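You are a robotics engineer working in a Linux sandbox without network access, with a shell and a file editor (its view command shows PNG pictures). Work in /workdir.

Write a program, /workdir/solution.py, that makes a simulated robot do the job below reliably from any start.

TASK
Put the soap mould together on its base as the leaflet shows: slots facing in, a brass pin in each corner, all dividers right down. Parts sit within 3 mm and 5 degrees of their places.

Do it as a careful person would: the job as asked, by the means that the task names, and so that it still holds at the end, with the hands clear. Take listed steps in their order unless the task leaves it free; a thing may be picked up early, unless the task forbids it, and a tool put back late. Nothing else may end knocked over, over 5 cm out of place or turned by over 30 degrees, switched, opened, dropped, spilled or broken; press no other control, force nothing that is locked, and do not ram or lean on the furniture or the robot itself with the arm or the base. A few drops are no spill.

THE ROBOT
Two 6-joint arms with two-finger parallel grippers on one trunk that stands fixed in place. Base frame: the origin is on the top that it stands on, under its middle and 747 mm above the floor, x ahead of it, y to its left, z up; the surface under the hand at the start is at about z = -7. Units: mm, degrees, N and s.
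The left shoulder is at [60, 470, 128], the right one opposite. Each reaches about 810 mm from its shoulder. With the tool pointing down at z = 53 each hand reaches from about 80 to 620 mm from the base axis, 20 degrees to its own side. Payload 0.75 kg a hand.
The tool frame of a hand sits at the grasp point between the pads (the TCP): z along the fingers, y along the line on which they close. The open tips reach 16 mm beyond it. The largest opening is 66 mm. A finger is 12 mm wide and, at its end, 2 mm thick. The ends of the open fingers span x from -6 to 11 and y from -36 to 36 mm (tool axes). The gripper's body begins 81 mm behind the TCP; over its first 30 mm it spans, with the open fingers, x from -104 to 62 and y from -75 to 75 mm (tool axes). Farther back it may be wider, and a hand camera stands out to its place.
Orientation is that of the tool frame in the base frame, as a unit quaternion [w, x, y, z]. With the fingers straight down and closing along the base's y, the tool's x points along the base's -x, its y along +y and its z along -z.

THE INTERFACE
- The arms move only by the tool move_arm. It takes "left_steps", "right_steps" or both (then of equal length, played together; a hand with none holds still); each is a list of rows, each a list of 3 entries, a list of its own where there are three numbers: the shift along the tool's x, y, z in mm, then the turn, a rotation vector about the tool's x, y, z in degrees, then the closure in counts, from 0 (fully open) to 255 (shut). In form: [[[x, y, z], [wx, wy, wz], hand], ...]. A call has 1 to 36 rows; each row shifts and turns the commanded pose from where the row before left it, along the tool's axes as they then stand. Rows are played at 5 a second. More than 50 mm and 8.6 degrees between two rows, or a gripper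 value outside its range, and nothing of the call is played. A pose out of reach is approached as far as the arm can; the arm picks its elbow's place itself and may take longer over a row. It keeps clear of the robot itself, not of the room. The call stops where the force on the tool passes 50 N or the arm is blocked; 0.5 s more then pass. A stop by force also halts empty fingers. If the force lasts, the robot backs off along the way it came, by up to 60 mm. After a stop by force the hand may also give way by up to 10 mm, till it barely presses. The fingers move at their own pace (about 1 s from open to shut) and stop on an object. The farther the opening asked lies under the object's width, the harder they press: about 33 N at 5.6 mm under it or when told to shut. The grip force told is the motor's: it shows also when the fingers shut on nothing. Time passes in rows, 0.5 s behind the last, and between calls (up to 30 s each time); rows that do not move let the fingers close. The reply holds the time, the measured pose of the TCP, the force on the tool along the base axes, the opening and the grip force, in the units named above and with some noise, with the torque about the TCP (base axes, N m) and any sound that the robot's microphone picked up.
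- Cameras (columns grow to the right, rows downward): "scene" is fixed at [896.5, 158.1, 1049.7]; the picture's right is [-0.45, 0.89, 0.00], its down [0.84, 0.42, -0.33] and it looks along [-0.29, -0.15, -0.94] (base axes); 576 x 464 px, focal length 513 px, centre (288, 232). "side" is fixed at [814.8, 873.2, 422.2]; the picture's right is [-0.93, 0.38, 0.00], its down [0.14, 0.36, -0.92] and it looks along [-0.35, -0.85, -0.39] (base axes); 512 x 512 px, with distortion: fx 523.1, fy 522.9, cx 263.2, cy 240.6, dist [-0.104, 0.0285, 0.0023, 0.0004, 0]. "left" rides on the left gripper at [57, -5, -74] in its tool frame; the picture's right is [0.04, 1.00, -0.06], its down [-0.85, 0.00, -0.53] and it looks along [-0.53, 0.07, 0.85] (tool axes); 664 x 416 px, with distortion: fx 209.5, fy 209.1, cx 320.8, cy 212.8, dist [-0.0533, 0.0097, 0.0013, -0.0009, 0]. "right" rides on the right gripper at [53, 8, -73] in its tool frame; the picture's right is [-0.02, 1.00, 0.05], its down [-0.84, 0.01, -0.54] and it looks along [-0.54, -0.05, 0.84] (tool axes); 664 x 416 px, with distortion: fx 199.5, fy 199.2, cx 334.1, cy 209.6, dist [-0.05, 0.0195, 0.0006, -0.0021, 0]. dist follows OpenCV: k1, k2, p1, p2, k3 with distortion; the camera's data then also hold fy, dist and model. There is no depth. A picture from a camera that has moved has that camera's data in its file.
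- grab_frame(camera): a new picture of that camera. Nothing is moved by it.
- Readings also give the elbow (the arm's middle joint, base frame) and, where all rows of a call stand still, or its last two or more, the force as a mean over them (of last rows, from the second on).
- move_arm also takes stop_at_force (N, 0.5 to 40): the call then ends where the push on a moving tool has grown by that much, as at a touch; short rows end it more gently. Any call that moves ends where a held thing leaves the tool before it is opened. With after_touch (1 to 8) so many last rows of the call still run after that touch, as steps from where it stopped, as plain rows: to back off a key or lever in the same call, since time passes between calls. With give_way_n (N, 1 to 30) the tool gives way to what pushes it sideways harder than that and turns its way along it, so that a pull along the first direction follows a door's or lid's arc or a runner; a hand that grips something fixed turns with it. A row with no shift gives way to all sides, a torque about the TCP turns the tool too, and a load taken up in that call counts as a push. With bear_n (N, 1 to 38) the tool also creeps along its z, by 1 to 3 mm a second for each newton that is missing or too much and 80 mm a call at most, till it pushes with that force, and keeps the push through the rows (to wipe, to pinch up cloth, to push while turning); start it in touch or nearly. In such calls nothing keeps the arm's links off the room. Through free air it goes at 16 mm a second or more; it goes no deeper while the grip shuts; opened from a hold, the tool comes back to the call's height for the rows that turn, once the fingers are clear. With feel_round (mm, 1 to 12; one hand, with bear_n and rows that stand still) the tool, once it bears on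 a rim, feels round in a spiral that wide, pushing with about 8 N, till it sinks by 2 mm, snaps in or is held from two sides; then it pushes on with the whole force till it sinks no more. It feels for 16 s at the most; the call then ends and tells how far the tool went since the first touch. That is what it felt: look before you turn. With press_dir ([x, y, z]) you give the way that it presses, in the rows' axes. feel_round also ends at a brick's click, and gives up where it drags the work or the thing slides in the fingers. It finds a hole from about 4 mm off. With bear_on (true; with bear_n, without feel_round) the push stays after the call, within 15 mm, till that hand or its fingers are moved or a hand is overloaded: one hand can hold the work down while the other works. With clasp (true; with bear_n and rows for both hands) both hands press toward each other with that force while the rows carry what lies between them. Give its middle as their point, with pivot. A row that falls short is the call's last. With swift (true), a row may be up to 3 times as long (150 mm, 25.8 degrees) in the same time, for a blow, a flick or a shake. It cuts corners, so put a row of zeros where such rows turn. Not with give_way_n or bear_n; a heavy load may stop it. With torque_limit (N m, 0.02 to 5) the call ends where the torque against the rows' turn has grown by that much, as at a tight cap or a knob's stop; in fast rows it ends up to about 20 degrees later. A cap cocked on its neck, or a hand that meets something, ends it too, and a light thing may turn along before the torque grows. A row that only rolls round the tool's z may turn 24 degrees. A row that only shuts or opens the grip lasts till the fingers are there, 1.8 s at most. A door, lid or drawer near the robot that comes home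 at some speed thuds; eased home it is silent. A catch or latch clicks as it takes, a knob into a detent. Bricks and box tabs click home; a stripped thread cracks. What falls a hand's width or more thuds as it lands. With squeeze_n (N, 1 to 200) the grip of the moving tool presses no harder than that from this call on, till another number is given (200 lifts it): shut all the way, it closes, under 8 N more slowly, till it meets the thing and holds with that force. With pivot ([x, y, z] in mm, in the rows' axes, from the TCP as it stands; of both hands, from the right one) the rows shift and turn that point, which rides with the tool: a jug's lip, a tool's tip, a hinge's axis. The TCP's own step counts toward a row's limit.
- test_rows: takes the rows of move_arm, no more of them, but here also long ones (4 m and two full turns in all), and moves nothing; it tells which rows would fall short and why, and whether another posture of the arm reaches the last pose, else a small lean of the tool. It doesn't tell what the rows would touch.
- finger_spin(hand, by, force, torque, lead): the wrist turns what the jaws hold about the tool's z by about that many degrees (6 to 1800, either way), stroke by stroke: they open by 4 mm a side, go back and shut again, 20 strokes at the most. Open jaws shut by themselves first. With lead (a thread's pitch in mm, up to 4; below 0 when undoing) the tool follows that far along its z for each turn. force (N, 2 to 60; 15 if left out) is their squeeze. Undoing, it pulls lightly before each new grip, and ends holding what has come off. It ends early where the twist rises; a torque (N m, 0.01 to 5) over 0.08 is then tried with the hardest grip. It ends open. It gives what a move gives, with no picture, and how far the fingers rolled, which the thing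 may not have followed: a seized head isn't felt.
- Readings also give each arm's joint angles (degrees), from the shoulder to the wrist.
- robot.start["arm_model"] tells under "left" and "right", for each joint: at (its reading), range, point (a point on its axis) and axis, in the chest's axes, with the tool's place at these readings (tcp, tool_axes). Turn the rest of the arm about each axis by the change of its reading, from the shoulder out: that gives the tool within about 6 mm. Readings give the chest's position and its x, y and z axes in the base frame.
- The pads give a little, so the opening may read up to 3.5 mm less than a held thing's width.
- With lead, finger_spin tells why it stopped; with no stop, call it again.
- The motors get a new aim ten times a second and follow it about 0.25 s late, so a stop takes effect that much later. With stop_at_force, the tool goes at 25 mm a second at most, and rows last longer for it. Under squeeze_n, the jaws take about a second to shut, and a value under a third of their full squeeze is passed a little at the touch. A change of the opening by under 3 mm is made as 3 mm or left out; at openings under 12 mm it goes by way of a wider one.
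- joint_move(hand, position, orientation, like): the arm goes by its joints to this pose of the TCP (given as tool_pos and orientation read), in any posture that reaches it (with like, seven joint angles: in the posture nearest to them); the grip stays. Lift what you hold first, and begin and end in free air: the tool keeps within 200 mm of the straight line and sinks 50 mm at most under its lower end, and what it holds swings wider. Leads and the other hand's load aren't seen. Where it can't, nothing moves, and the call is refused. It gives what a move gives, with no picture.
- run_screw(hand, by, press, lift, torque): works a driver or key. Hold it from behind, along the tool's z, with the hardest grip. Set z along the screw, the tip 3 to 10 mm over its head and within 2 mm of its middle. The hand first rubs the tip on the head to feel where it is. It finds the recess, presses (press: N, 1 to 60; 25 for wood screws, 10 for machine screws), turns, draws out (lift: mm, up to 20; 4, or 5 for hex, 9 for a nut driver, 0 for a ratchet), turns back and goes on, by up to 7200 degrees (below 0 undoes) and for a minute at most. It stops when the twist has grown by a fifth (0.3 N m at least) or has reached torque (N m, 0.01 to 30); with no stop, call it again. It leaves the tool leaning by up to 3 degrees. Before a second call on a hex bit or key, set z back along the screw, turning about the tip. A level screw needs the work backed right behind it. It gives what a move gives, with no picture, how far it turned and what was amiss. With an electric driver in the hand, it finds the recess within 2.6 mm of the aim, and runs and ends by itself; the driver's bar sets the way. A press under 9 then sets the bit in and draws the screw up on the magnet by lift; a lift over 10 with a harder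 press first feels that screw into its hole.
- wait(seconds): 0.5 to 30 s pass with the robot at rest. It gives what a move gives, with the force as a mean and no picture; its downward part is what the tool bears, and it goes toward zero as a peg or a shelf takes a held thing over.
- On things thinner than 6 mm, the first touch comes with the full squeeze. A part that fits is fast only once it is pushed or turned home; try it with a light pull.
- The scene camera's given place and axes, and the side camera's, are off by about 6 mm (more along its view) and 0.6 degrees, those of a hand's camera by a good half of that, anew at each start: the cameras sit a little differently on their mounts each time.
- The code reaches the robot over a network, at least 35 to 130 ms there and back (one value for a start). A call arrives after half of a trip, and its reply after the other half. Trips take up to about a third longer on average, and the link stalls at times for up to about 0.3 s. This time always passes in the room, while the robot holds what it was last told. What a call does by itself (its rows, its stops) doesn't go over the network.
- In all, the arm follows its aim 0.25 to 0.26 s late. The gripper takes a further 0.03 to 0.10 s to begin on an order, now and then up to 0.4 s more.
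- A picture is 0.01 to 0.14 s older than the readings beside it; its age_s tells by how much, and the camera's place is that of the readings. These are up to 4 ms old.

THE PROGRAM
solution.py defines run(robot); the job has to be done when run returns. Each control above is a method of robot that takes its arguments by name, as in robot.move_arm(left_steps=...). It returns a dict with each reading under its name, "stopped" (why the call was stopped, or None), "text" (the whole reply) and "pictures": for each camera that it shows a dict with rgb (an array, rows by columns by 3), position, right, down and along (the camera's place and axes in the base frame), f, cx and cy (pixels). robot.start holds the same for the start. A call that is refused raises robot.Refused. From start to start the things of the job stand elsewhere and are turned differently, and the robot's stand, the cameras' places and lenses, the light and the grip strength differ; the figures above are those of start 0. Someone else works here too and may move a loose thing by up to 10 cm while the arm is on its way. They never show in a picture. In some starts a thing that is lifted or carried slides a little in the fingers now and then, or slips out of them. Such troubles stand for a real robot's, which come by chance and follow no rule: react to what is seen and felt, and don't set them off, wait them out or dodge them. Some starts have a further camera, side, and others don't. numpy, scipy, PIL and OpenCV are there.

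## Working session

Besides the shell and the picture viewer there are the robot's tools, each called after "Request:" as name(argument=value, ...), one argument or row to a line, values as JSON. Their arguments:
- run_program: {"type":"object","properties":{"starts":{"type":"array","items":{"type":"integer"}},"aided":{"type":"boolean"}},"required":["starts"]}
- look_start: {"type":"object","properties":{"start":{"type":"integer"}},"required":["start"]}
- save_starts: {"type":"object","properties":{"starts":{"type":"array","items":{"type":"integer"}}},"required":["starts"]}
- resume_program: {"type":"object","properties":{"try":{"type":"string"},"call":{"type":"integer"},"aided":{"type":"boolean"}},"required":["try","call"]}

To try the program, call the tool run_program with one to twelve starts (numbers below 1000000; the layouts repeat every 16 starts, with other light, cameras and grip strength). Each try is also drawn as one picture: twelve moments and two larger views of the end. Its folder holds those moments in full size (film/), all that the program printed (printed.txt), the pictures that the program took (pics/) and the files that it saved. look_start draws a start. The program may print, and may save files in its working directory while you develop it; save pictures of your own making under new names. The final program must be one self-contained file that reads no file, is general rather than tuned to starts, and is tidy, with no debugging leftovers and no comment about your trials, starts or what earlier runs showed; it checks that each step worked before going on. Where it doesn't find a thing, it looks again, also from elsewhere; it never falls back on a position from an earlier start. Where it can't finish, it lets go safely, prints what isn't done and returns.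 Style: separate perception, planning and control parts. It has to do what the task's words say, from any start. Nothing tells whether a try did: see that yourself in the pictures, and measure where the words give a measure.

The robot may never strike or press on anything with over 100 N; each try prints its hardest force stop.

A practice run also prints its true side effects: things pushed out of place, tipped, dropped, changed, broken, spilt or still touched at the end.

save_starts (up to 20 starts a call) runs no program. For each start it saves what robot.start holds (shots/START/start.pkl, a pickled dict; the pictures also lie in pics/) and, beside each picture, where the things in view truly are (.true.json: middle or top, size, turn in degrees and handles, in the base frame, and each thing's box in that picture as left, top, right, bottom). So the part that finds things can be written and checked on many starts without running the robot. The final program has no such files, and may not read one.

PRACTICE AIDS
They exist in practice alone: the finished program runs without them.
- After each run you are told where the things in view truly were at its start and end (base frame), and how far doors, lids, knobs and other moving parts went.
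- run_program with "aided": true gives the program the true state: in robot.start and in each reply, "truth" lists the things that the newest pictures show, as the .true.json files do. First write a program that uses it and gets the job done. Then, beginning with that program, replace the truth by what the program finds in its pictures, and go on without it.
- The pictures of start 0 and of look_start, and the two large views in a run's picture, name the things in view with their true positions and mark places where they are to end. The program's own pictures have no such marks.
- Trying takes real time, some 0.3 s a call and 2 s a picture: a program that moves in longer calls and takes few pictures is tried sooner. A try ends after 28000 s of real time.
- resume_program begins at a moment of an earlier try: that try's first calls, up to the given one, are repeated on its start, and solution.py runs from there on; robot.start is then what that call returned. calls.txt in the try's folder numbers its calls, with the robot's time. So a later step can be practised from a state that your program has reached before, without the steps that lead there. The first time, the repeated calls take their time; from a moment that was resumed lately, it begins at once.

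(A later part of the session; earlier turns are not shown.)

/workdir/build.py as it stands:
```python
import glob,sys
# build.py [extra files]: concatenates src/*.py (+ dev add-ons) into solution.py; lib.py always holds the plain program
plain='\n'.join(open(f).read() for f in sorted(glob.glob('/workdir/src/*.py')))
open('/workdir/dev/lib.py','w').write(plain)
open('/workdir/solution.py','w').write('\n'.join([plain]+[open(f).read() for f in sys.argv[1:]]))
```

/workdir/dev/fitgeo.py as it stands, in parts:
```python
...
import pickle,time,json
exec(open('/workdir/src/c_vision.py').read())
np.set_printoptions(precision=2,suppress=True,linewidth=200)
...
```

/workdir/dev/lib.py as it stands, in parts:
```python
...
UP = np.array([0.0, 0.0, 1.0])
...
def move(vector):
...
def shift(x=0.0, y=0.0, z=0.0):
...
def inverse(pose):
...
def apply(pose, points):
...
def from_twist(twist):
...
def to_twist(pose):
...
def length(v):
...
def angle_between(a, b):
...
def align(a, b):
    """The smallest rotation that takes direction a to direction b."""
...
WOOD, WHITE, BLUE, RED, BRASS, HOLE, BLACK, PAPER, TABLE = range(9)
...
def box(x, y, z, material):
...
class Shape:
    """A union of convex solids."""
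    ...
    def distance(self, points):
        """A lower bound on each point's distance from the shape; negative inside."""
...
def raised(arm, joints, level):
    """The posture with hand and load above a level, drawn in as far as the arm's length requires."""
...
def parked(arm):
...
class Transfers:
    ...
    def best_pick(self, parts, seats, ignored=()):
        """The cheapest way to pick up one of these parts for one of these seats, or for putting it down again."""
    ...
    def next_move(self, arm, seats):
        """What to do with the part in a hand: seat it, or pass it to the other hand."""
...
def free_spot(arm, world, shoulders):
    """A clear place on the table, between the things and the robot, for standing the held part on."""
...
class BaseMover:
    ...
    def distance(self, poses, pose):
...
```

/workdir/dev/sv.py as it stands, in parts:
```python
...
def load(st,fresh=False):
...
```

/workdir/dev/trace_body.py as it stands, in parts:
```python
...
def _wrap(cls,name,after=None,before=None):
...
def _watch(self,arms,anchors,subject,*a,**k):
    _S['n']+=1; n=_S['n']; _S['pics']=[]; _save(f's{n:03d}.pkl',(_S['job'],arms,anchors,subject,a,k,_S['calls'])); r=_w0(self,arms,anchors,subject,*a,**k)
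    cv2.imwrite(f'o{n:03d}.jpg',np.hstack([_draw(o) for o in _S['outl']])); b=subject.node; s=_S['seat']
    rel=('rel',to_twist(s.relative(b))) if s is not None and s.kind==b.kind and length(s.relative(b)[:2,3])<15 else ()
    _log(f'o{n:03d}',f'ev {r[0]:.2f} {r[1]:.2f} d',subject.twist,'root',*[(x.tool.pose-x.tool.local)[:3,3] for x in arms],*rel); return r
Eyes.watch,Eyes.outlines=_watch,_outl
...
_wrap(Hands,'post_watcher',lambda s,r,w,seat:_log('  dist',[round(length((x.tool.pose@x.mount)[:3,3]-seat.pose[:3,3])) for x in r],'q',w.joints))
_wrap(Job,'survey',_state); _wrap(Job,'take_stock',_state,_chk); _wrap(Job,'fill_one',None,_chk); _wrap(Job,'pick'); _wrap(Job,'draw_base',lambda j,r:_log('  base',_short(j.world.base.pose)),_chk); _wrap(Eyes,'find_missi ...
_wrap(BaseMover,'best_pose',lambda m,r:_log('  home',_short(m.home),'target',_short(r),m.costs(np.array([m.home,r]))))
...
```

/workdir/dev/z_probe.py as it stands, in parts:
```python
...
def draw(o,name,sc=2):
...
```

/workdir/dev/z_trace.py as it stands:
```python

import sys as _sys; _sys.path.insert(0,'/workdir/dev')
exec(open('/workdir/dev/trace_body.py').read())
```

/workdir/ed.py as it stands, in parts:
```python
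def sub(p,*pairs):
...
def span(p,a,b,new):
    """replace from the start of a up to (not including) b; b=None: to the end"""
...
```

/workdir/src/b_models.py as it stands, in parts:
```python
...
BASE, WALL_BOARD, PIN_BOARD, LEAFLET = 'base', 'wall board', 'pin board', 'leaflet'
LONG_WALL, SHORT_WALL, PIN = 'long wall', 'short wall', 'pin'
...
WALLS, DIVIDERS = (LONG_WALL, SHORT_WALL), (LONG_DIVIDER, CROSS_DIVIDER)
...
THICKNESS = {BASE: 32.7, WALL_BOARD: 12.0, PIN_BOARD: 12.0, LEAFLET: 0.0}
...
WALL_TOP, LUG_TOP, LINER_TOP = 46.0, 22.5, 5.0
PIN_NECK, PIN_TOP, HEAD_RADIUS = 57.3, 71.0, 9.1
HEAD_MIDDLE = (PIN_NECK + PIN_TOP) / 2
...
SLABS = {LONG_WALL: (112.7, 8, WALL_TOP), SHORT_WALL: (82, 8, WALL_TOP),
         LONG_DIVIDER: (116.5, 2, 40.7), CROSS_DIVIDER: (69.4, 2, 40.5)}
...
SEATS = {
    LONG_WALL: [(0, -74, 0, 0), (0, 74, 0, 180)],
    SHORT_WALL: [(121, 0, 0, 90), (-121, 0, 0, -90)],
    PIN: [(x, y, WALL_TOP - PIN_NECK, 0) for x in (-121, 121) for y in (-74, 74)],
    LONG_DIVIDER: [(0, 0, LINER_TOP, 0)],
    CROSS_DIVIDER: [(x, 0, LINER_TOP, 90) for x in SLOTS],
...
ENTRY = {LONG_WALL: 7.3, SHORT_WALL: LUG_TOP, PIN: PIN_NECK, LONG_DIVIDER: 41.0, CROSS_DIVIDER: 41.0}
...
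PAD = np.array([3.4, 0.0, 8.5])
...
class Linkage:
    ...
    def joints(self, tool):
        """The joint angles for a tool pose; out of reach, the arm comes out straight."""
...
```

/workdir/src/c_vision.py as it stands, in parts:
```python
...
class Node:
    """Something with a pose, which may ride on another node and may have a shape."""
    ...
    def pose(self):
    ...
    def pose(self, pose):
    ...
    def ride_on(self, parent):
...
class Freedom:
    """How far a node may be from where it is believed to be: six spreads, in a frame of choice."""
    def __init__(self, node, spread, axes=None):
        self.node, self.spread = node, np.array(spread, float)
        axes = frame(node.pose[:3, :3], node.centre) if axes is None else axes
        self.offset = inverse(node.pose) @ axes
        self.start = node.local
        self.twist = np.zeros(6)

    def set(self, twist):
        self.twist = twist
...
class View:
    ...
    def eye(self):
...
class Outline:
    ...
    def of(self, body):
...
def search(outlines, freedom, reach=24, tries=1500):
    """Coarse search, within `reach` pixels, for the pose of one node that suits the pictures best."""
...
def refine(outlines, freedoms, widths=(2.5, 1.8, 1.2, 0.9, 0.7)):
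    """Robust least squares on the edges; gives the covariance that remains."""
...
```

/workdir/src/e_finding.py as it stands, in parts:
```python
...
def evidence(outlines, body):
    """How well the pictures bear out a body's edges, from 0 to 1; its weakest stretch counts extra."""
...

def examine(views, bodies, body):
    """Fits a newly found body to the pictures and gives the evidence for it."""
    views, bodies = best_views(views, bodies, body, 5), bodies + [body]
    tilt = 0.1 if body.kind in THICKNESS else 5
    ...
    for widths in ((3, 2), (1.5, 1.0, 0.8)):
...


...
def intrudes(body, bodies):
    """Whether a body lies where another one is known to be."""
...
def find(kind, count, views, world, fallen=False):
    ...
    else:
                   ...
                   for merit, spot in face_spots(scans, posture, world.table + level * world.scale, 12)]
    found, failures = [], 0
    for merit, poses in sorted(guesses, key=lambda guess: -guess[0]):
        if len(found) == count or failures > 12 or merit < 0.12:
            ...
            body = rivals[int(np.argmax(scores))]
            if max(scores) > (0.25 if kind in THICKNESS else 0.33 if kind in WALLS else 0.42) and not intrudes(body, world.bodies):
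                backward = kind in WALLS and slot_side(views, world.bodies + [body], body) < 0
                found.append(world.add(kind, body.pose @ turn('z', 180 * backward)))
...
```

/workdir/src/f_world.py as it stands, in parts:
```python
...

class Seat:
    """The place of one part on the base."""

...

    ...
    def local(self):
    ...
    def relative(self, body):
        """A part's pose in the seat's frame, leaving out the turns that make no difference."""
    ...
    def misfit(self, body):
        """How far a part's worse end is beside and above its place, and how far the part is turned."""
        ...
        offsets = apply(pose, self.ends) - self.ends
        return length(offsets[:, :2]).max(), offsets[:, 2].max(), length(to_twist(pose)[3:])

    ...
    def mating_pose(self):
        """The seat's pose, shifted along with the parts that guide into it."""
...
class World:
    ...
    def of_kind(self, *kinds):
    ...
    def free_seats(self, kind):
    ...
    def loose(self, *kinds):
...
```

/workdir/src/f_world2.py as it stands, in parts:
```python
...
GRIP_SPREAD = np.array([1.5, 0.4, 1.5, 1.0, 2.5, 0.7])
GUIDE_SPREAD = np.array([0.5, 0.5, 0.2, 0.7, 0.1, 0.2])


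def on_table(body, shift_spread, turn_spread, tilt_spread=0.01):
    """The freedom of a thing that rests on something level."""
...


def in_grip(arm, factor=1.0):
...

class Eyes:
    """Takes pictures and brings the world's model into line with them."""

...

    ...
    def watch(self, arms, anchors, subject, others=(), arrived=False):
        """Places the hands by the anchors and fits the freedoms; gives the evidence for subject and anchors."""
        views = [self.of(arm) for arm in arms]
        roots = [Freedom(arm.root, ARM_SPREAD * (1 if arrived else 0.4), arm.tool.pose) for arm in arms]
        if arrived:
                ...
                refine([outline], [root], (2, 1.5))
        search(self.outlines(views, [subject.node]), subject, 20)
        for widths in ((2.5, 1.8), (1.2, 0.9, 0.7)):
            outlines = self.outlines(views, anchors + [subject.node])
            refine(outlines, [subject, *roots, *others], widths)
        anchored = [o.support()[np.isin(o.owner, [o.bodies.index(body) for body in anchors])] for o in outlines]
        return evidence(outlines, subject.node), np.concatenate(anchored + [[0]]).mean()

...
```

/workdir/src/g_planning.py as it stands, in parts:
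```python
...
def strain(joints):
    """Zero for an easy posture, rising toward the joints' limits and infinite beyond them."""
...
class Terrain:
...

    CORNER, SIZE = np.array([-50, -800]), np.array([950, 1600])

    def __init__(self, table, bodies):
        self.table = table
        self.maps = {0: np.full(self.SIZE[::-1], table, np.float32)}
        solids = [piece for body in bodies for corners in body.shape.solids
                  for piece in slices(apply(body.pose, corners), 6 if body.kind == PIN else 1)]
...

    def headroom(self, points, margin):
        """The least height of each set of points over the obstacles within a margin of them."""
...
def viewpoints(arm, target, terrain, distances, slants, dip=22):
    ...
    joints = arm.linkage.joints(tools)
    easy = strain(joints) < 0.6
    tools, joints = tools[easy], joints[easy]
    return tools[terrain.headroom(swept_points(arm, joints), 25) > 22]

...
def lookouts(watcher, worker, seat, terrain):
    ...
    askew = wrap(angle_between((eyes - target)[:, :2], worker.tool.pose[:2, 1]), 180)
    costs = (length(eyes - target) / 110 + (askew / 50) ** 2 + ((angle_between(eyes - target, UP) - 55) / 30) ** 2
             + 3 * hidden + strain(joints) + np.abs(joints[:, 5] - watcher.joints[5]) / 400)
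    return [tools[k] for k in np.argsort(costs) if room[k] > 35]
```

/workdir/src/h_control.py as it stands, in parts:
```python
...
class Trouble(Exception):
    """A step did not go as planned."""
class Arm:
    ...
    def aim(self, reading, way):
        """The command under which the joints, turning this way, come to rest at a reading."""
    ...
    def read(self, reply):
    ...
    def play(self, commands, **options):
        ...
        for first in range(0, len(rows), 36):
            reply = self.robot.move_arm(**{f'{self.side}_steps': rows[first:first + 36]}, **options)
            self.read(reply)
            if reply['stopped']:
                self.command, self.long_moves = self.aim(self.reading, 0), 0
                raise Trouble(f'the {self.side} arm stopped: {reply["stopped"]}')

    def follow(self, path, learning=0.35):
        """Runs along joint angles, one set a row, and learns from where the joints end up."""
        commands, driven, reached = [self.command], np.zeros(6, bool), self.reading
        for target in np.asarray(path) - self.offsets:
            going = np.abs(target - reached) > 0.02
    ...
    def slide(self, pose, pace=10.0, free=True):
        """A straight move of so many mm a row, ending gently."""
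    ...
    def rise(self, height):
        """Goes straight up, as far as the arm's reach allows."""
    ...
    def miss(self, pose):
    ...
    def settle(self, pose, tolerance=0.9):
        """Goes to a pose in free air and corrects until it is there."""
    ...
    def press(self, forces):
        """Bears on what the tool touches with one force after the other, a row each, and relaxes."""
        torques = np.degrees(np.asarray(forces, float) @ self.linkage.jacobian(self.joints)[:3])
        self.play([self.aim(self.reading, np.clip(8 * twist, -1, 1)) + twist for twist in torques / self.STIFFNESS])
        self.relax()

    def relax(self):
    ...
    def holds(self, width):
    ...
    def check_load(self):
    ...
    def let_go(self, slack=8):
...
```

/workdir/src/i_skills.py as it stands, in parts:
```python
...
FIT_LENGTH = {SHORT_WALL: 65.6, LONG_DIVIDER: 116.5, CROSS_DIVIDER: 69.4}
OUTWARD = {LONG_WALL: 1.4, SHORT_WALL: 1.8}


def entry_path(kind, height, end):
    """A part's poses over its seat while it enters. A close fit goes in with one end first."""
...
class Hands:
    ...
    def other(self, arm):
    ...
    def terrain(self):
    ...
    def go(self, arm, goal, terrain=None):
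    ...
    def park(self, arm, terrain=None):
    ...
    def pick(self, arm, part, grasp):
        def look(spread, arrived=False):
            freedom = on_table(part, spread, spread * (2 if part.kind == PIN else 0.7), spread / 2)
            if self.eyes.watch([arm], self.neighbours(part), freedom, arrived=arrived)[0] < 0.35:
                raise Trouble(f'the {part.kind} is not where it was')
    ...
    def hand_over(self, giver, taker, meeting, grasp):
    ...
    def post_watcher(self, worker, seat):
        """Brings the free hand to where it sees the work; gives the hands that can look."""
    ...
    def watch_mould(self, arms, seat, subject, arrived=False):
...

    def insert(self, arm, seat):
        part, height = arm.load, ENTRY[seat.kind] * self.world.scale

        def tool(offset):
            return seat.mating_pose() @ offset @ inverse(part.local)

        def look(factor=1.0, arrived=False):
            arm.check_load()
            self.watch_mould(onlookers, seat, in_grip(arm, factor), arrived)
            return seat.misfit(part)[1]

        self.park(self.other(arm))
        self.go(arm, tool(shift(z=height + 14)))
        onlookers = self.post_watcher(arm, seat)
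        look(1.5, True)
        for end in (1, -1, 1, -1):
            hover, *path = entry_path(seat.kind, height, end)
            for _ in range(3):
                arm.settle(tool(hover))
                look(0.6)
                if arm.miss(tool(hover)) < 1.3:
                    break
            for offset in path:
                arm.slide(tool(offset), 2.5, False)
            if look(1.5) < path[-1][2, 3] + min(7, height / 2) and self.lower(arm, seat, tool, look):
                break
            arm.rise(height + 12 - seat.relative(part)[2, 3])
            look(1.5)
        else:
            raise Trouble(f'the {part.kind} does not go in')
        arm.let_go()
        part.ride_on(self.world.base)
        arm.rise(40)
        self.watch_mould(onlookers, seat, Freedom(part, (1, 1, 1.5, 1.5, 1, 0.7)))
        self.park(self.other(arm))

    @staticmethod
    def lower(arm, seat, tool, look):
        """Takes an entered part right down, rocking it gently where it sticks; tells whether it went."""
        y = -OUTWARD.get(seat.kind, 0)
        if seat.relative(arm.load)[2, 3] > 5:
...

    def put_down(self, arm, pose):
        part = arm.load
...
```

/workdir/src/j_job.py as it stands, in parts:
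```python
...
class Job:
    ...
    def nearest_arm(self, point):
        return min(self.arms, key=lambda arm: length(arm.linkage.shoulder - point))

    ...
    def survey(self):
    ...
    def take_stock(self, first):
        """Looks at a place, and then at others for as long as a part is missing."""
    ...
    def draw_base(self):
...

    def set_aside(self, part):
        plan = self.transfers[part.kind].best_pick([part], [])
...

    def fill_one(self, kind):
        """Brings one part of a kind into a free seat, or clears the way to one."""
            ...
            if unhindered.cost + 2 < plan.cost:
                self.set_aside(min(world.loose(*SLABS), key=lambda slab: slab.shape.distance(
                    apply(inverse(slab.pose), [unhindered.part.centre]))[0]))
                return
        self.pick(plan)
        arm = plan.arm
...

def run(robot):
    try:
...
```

```bash
cd /workdir && cat ed.py && python - <<'EOF'
from ed import *
sub('src/b_models.py',
"""    LONG_WALL: [(0, -74, 0, 0), (0, 74, 0, 180)],
    SHORT_WALL: [(121, 0, 0, 90), (-121, 0, 0, -90)],
    PIN: [(x, y, WALL_TOP - PIN_NECK, 0) for x in (-121, 121) for y in (-74, 74)],""",
"""    LONG_WALL: [(0, -74, 0.5, 0), (0, 74, 0.5, 180)],
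    SHORT_WALL: [(121, 0, 0.8, 90), (-121, 0, 0.8, -90)],
    PIN: [(x, y, WALL_TOP + 1.2 - PIN_NECK, 0) for x in (-121, 121) for y in (-74, 74)],""")
sub('src/c_vision.py',
"""        self.start = node.local
        self.twist = np.zeros(6)

    def set(self, twist):""",
"""        self.restart(node.local)

    def restart(self, local):
        self.start = local
        self.set(np.zeros(6))

    def set(self, twist):""")
sub('src/e_finding.py',
"""def examine(views, bodies, body):""",
'''def relocate(draw, freedom, jumps):
    """Fits a body anew from each of several starts, and leaves it where the evidence is clearly best."""
    body = freedom.node
    home = best = body.local
    most = evidence(draw(), body) + 0.1
    for jump in jumps:
        freedom.restart(home @ freedom.offset @ from_twist(jump) @ inverse(freedom.offset))
        search(draw(), freedom)
        outlines = draw()
        refine(outlines, [freedom])
        merit = evidence(outlines, body) * min(1, sum(map(len, outlines)) / 40)
        if merit > most:
            best, most = body.local, merit
    freedom.restart(best)


def examine(views, bodies, body):''',
"""            if max(scores) > (0.25 if kind in THICKNESS else 0.33 if kind in WALLS else 0.42) and not intrudes(body, world.bodies):
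""",
"""            if max(scores) > needed and not intrudes(body, world.bodies):
""",
"""    found, failures = [], 0
""","""    found, failures, needed = [], 0, 0.25 if kind in THICKNESS else 0.33 if kind in WALLS else 0.42
""")
sub('src/f_world2.py',
"""def on_table(body,""",
"""SLIP_SPREAD = np.array([4.0, 0.4, 4.0, 1.0, 5.0, 0.7])
SLIPS = np.outer([0, 10, -10, 20, -20, 32, -32, 45, -45], [0, 0, 0, 0, 1, 0])


def on_table(body,""",
"""GUIDE_SPREAD = np.array([0.5, 0.5, 0.2, 0.7, 0.1, 0.2])


""","""GUIDE_SPREAD = np.array([0.5, 0.5, 0.2, 0.7, 0.1, 0.2])
""",
"""class Eyes:""",
'''def in_seat(part):
    """The freedom of a part deep in its seat. Of a pin only the head shows, but its hole keeps it upright."""
    if part.kind != PIN:
        return Freedom(part, (1, 0.7, 1.5, 1, 1.5, 0.7))
    head = move(apply(part.pose, part.shape.high * UP * HEAD_MIDDLE / PIN_TOP))
    part.pose = head @ align(part.pose[:3, 2], UP) @ inverse(head) @ part.pose
    return Freedom(part, (1, 1, 1.5, 0.1, 0.1, 0.1), head)


class Eyes:''',
"""        for widths in ((2.5, 1.8), (1.2, 0.9, 0.7)):
            outlines = self.outlines(views, anchors + [subject.node])
            refine(outlines, [subject, *roots, *others], widths)
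        anchored =""",
"""        outlines = fit()
        if body.parent in [arm.tool for arm in self.arms] and evidence(outlines, body) < 0.42:
            slip = Freedom(body, SLIP_SPREAD, body.parent.pose @ move(PAD))
            relocate(lambda: self.outlines(views, [body]), slip, SLIPS)
            subject.restart(body.local)
            outlines = fit()
        anchored =""",
"""        views = [self.of(arm) for arm in arms]
""",
"""        def fit():
            for widths in ((2.5, 1.8), (1.2, 0.9, 0.7)):
                drawn = self.outlines(views, anchors + [body])
                refine(drawn, [subject, *roots, *others], widths)
            return drawn

        body, views = subject.node, [self.of(arm) for arm in arms]
""",
"search(self.outlines(views, [subject.node]), subject, 20)","search(self.outlines(views, [body]), subject, 20)",
"return evidence(outlines, subject.node), np","return evidence(outlines, body), np")
sub('src/g_planning.py',
"""    CORNER, SIZE = np.array([-50, -800]), np.array([950, 1600])
""","""    CORNER, SIZE = np.array([-50, -800]), np.array([950, 1600])
    TRUNK = Node('trunk', np.eye(4), Shape([box((-60, 40), (-200, 200), (0, 900), BLACK)]))
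""",
"solids = [piece for body in bodies for corners","solids = [piece for body in (self.TRUNK, *bodies) for corners",
"""    easy = strain(joints) < 0.6
""","""    sight = np.moveaxis(np.linspace(target, cameras[:, :3, 3], 16), 0, 1)
    easy = (strain(joints) < 0.6) & (terrain.headroom(sight[:, 7:], 15) > -15)
""",
"""    costs = (length(eyes - target) / 110 + (askew / 50) ** 2 + ((angle_between(eyes - target, UP) - 55) / 30) ** 2
             + 3 * hidden + strain(joints) + np.abs(joints[:, 5] - watcher.joints[5]) / 400)""",
"""    costs = (length(eyes - target) / 110 + 1.6 * np.sin(np.radians(askew)) ** 2 + 3 * hidden + strain(joints)
             + ((angle_between(eyes - target, UP) - 55) / 30) ** 2 + np.abs(joints[:, 5] - watcher.joints[5]) / 400)""")
sub('src/h_control.py',
'''        """Bears on what the tool touches with one force after the other, a row each, and relaxes."""''',
'''        """Bears on what the tool touches with one force after the other, a row each. The last one stays."""''',
"""torques / self.STIFFNESS])
        self.relax()
""","""torques / self.STIFFNESS])
""",
"""            reply = self.robot.move_arm(**{f'{self.side}_steps': rows[first:first + 36]}, **options)
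            self.read(reply)
            if reply['stopped']:
                self.command, self.long_moves = self.aim(self.reading, 0), 0
                raise Trouble(f'the {self.side} arm stopped: {reply["stopped"]}')
""",
"""            try:
                reply = self.robot.move_arm(**{f'{self.side}_steps': rows[first:first + 36]}, **options)
                self.read(reply)
                stopped = reply['stopped']
            except self.robot.Refused as refusal:
                stopped = refusal
            if stopped:
                self.command, self.long_moves = self.aim(self.reading, 0), 0
                raise Trouble(f'the {self.side} arm stopped: {stopped}')
""")
sub('src/i_skills.py',
"""            freedom = on_table(part, spread, spread * (2 if part.kind == PIN else 0.7), spread / 2)
""","""            spread *= 0.15 if part.kind == PIN and angle_between(part.pose[:3, 2], UP) < 8 else 1
            freedom = on_table(part, spread, spread * (2 if part.kind == PIN else 0.7), spread / 2)
""")
span('src/i_skills.py',"    def insert(self, arm, seat):","    def put_down(self, arm, pose):",
'''    def insert(self, arm, seat):
        """Lines a held part up over its seat, lets it enter, takes it right down and lets go."""
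        part, height, bias = arm.load, ENTRY[seat.kind] * self.world.scale, np.zeros(3)

        def tool(offset):
            return seat.mating_pose() @ move(bias) @ offset @ inverse(part.local)

        def look(subject, arrived=False):
            arm.check_load()
            self.watch_mould(onlookers, seat, subject, arrived)
            return seat.misfit(part).above

        self.park(self.other(arm))
        self.go(arm, tool(shift(z=height + 14)))
        onlookers = self.post_watcher(arm, seat)
        look(in_grip(arm, 1.5), True)
        for end in (1, -1, 1, -1):
            hover, *path = entry_path(seat.kind, height, end)
            for _ in range(3):
                arm.settle(tool(hover))
                look(in_grip(arm))
                if arm.miss(tool(hover)) < 1.3:
                    break
            for offset in path:
                arm.slide(tool(offset), 2.5, False)
            if look(in_grip(arm, 1.5)) < path[-1][2, 3] + 7 and self.lower(arm, seat, tool, look):
                break
            strayed = (inverse(seat.mating_pose() @ path[-1]) @ part.pose)[:3, 3] * (1, 1, 0)
            bias = np.clip(bias - 0.7 * strayed, -1.5, 1.5)
            arm.rise(height + 12 - seat.relative(part)[2, 3])
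            look(in_grip(arm, 1.5))
        else:
            raise Trouble(f'the {part.kind} does not go in')
        arm.let_go()
        part.ride_on(self.world.base)
        arm.rise(40)
        self.watch_mould(onlookers, seat, in_seat(part))
        self.park(self.other(arm))

    @staticmethod
    def lower(arm, seat, tool, look):
        """Takes an entered part right down, rocking it gently where it sticks; tells whether it went."""
        part, y = arm.load, -OUTWARD.get(seat.kind, 0)
        if seat.relative(part)[2, 3] > 8:
            arm.slide(tool(shift(0, y, 3)), 4, False)
        arm.slide(tool(shift(0, 0.3 * y, -2)), 2, False)
        above = look(in_seat(part))
        for force, tolerance in ((3, 1.0), (6, 1.5), (12, 2.0)):
            if above > tolerance:
                forces = np.c_[ROCKING * (1.5 + force / 4), [-force] * (len(ROCKING) - 1) + [-3]]
                arm.press(np.repeat(forces, 2, 0) @ seat.pose[:3, :3].T)
                above = look(in_seat(part))
        return above < 2.5

''')
sub('src/i_skills.py',
"""OUTWARD = {LONG_WALL: 1.4, SHORT_WALL: 1.8}
""","""OUTWARD = {LONG_WALL: 1.6, SHORT_WALL: 1.6}
ROCKING = np.array([(0, 0), (0, -1), (1, 0), (0, 1), (-1, 0), (0, -1), (0, 1), (0, 0)])
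""")
sub('src/f_world.py',
"return length(offsets[:, :2]).max(), offsets[:, 2].max(), length(to_twist(pose)[3:])",
"return Misfit(length(offsets[:, :2]).max(), offsets[:, 2].max(), length(to_twist(pose)[3:]))",
"""class Seat:""","""Misfit = namedtuple('Misfit', 'beside above turned')


class Seat:""")
span('src/j_job.py',"    def fill_one(self, kind):","def run(robot):",
'''    def fetch(self, kind):
        """Picks up a part of a kind, or clears the way to one."""
        world, transfers = self.world, self.transfers[kind]
        parts, seats = world.loose(kind), world.free_seats(kind)
        if not parts:
            raise Trouble(f'no {kind} is seen')
        plan = transfers.best_pick(parts, seats)
        if plan.cost > 3 and kind == PIN and world.loose(*SLABS):
            unhindered = transfers.best_pick(parts, seats, world.loose(*SLABS))
            if unhindered.cost + 2 < plan.cost:
                self.set_aside(min(world.loose(*SLABS), key=lambda slab: slab.shape.distance(
                    apply(inverse(slab.pose), [unhindered.part.centre]))[0]))
                return
        self.pick(plan)

    def deliver(self, arm):
        """Takes the part in a hand one step further: into a seat, or to the other hand."""
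        part = arm.load
        step = self.transfers[part.kind].next_move(arm, self.world.free_seats(part.kind))
        if isinstance(step, Seating):
            part.pose = part.pose @ inverse(step.turn)
            self.hands.insert(arm, step.seat)
        elif isinstance(step, Handover):
            self.hands.hand_over(*step)
        else:
            self.put_away(arm)
            raise Trouble(f'the {part.kind} cannot be brought to its place')

    def recover(self):
        for arm in self.arms:
            if arm.load is not None:
                self.focus = arm.load.centre
                if not arm.holds(arm.grasp.widths):
                    self.world.bodies.remove(arm.load)
                    arm.let_go()
            arm.rise(40)
        self.take_stock(self.focus)

    def advance(self):
        """Does the next thing that the mould needs; tells whether there was one."""
        kind = next(filter(self.world.free_seats, SEATS), None)
        holder = next((arm for arm in self.arms if arm.load), None)
        if holder and holder.load.kind == kind:
            self.deliver(holder)
        elif holder:
            self.put_away(holder)
        elif kind:
            self.fetch(kind)
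        return bool(holder or kind)

    def assemble(self):
        self.survey()
        if any(map(self.world.missing, SEATS)):
            self.take_stock(apply(self.world.of_kind(PIN_BOARD)[0].pose, (70, 0, 0)))
        self.draw_base()
        for attempt in range(4):
            try:
                if attempt:
                    self.recover()
                while self.advance():
                    pass
                break
            except Trouble as trouble:
                print(trouble)
        for arm in self.arms:
            self.hands.park(arm)


''')
span('src/j_job.py',"    def set_aside(self, part):","    def fetch(self, kind):",
'''    def put_away(self, arm):
        spot = free_spot(arm, self.world, [each.linkage.shoulder for each in self.arms])
        if spot is None:
            raise Trouble(f'there is no room for the {arm.load.kind}')
        self.hands.put_down(arm, spot)

''')
sub('src/j_job.py',
"""                self.set_aside(min(world.loose(*SLABS), key=lambda slab: slab.shape.distance(
                    apply(inverse(slab.pose), [unhindered.part.centre]))[0]))
                return
""","""                obstacle = min(world.loose(*SLABS), key=lambda slab: slab.shape.distance(
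                    apply(inverse(slab.pose), [unhindered.part.centre]))[0])
                plan = self.transfers[obstacle.kind].best_pick([obstacle], [])
""",
"return min(self.arms, key=lambda arm: length(arm.linkage.shoulder - point))",
"return min(self.arms, key=lambda arm: (arm.load is not None, length(arm.linkage.shoulder - point)))")
sub('dev/trace_body.py',"_wrap(Job,'fill_one',None,_chk)","_wrap(Job,'fetch',None,_chk); _wrap(Job,'deliver',None,_chk)",
"""f'ev {r[0]:.2f} {r[1]:.2f} d',subject.twist,'root',*[(x.tool.pose-x.tool.local)[:3,3] for x in arms],*rel)""",
"""f'ev {r[0]:.2f} {r[1]:.2f} d',to_twist(inverse(subject.offset)@inverse(l0)@b.local@subject.offset),'r',*[round(length((x.tool.pose-x.tool.local)[:3,3])) for x in arms],*rel)""",
"_S['pics']=[]; _save","_S['pics']=[]; l0=subject.node.local; _save")
EOF
grep -n "def park" -A4 src/i_skills.py; python build.py dev/z_trace.py; cat dev/t_dry.py | head -50
```

```text
def sub(p,*pairs):
    s=open(p).read()
    for a,b in zip(pairs[::2],pairs[1::2]):
        assert s.count(a)==1,(p,a,s.count(a)); s=s.replace(a,b)
    open(p,'w').write(s)
def span(p,a,b,new):
    """replace from the start of a up to (not including) b; b=None: to the end"""
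    s=open(p).read(); assert s.count(a)==1,(p,a,s.count(a)); i=s.index(a); j=len(s) if b is None else s.index(b,i+1)
    open(p,'w').write(s[:i]+new+s[j:])
39:    def park(self, arm, terrain=None):
40-        if arm.miss(parked(arm)) > 40:
41-            self.go(arm, parked(arm), terrain)
42-
43-    def neighbours(self, part):
# dry run of the job logic with an ideal robot and no vision
from sv import *
import lib
def dry(st):
    w,arms,fv,hv=load(st); w.bodies=[]
    for k,P in pickle.load(open(f'v/parts{st}.pkl','rb')): w.add(k,P)
    job=Job(arms[0].robot); job.world=job.eyes.world=job.hands.world=w; job.arms[:]=arms; rows=[0]; out=[]
    def follow(s,path,learning=0): s.reading=np.array(path[-1])-s.offsets; s.calibrate(s.offsets,s.mount); rows[0]+=len(path)+4
    Arm.follow=follow; Arm.play=lambda s,*a,**k:None; Arm.holds=lambda s,w:True; Eyes.watch=lambda s,*a,**k:(1,1)
    def wrapped(n):
        f=getattr(job.hands,n)
        def g(*a):
            r=f(*a)
            if n=='route':
                if r[1]<15: out.append(f'room{r[1]:.0f}')
            elif n=='post_watcher': out.append(f'w{length((r[-1].tool.pose@r[-1].mount)[:3,3]-a[0].load.centre):.0f}' if len(r)>1 else 'NOWATCH')
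            else: out.append({'pick':'| '+a[1].kind[0] if n=='pick' else '','hand_over':'H','insert':'','put_down':'ASIDE','drag_base':'DRAG'}[n]+a[0].side[0].upper())
            return r
        setattr(job.hands,n,g)
    for n in('pick','hand_over','put_down','drag_base','post_watcher','route'): wrapped(n)
    t=time.time(); job.transfers={k:Transfers(k,w,arms) for k in SEATS}; job.draw_base(); out.append(f'{time.time()-t:.0f}s')
    try:
        for k in SEATS:
            while w.loose(k): job.fill_one(k)
    except Trouble as e: out.append(f'TROUBLE {e}')
    print(st,' '.join(out),'rows',rows[0],f'{time.time()-t:.0f}s')
for st in map(int,sys.argv[1:]): dry(st)
```

```bash
cd /workdir && python - <<'EOF'
from ed import *
sub('src/i_skills.py',"""        if arm.miss(parked(arm)) > 40:
            self.go(arm, parked(arm), terrain)
""","""        goal = arm.linkage.tool(raised(arm, arm.linkage.joints(parked(arm)), self.world.table + 110))
        if arm.miss(goal) > 40:
            self.go(arm, goal, terrain)
""")
sub('dev/t_dry.py',"""        for k in SEATS:
            while w.loose(k): job.fill_one(k)
""","""        while job.advance(): pass
""")
EOF
python build.py dev/z_trace.py; export OMP_NUM_THREADS=1 OPENBLAS_NUM_THREADS=1; (python dev/t_dry.py 16 17 18 20 & python dev/t_dry.py 22 23 28 30; wait) 2>&1 | tail -20
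```

```text
22 11s | lR w176 | lR w176 | sR w226 | sR HR w176 | pL w171 | pL w170 | pL w171 TROUBLE no pin can be reached rows 1506 21s
23 DRAGL 11s | lR w177 | lR HR w226 | sR HR w177 | sR HR HL w226 | pL w171 | pL w288 | pL w132 | cL ASIDEL | pL HL w171 | lR w135 | cL w180 | cL w223 | cL w174 | cL w174 rows 3551 32s
28 DRAGL 11s | lR w176 | lR HR w231 | sR w225 | sR HR w181 | pL w169 | pL w218 | pL w130 | pL w130 | lR w137 | cL w179 | cL w172 | cL w172 | cL w172 rows 3132 27s
30 DRAGL 11s | lR w177 | lR HR w231 | sR w227 | sR HR w182 | pL w222 | pL w223 | pL w173 | pL w173 | lR w179 | cL w225 | cL w225 | cL w225 | cL w175 rows 3227 29s
16 DRAGL 13s | lR w175 | lR HR w175 | sR w225 | sR HR w130 | pL w168 | pL w168 | pL HL w217 | pL w168 | lR w176 | cL w171 | cL w125 | cL w139 | cL w139 rows 3137 29s
17 DRAGR 11s | lR w223 | lR w177 | sR w227 | sR HR w177 | pL w276 | pL w222 | pL HL w276 | pL HL w222 | lR w179 | cL w225 | cL w175 | cL w175 | cL w175 rows 3101 27s
18 DRAGR 9s | lR w221 | lR w175 | sR w225 | sR HR w175 | pL w210 | pL w168 | pL HL w217 | pL HL w269 | lR w225 | cL w171 | cL w171 | cL w171 | cL HL HR HL w221 rows 3626 27s
20 DRAGR 11s | lR w226 | lR w181 | sR w225 | sR HR w176 | pL w139 | pL w170 | pL w130 | pL HL w219 | lR w177 | cL w172 | cL w172 | cL w127 | cL w133 rows 3048 28s
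```

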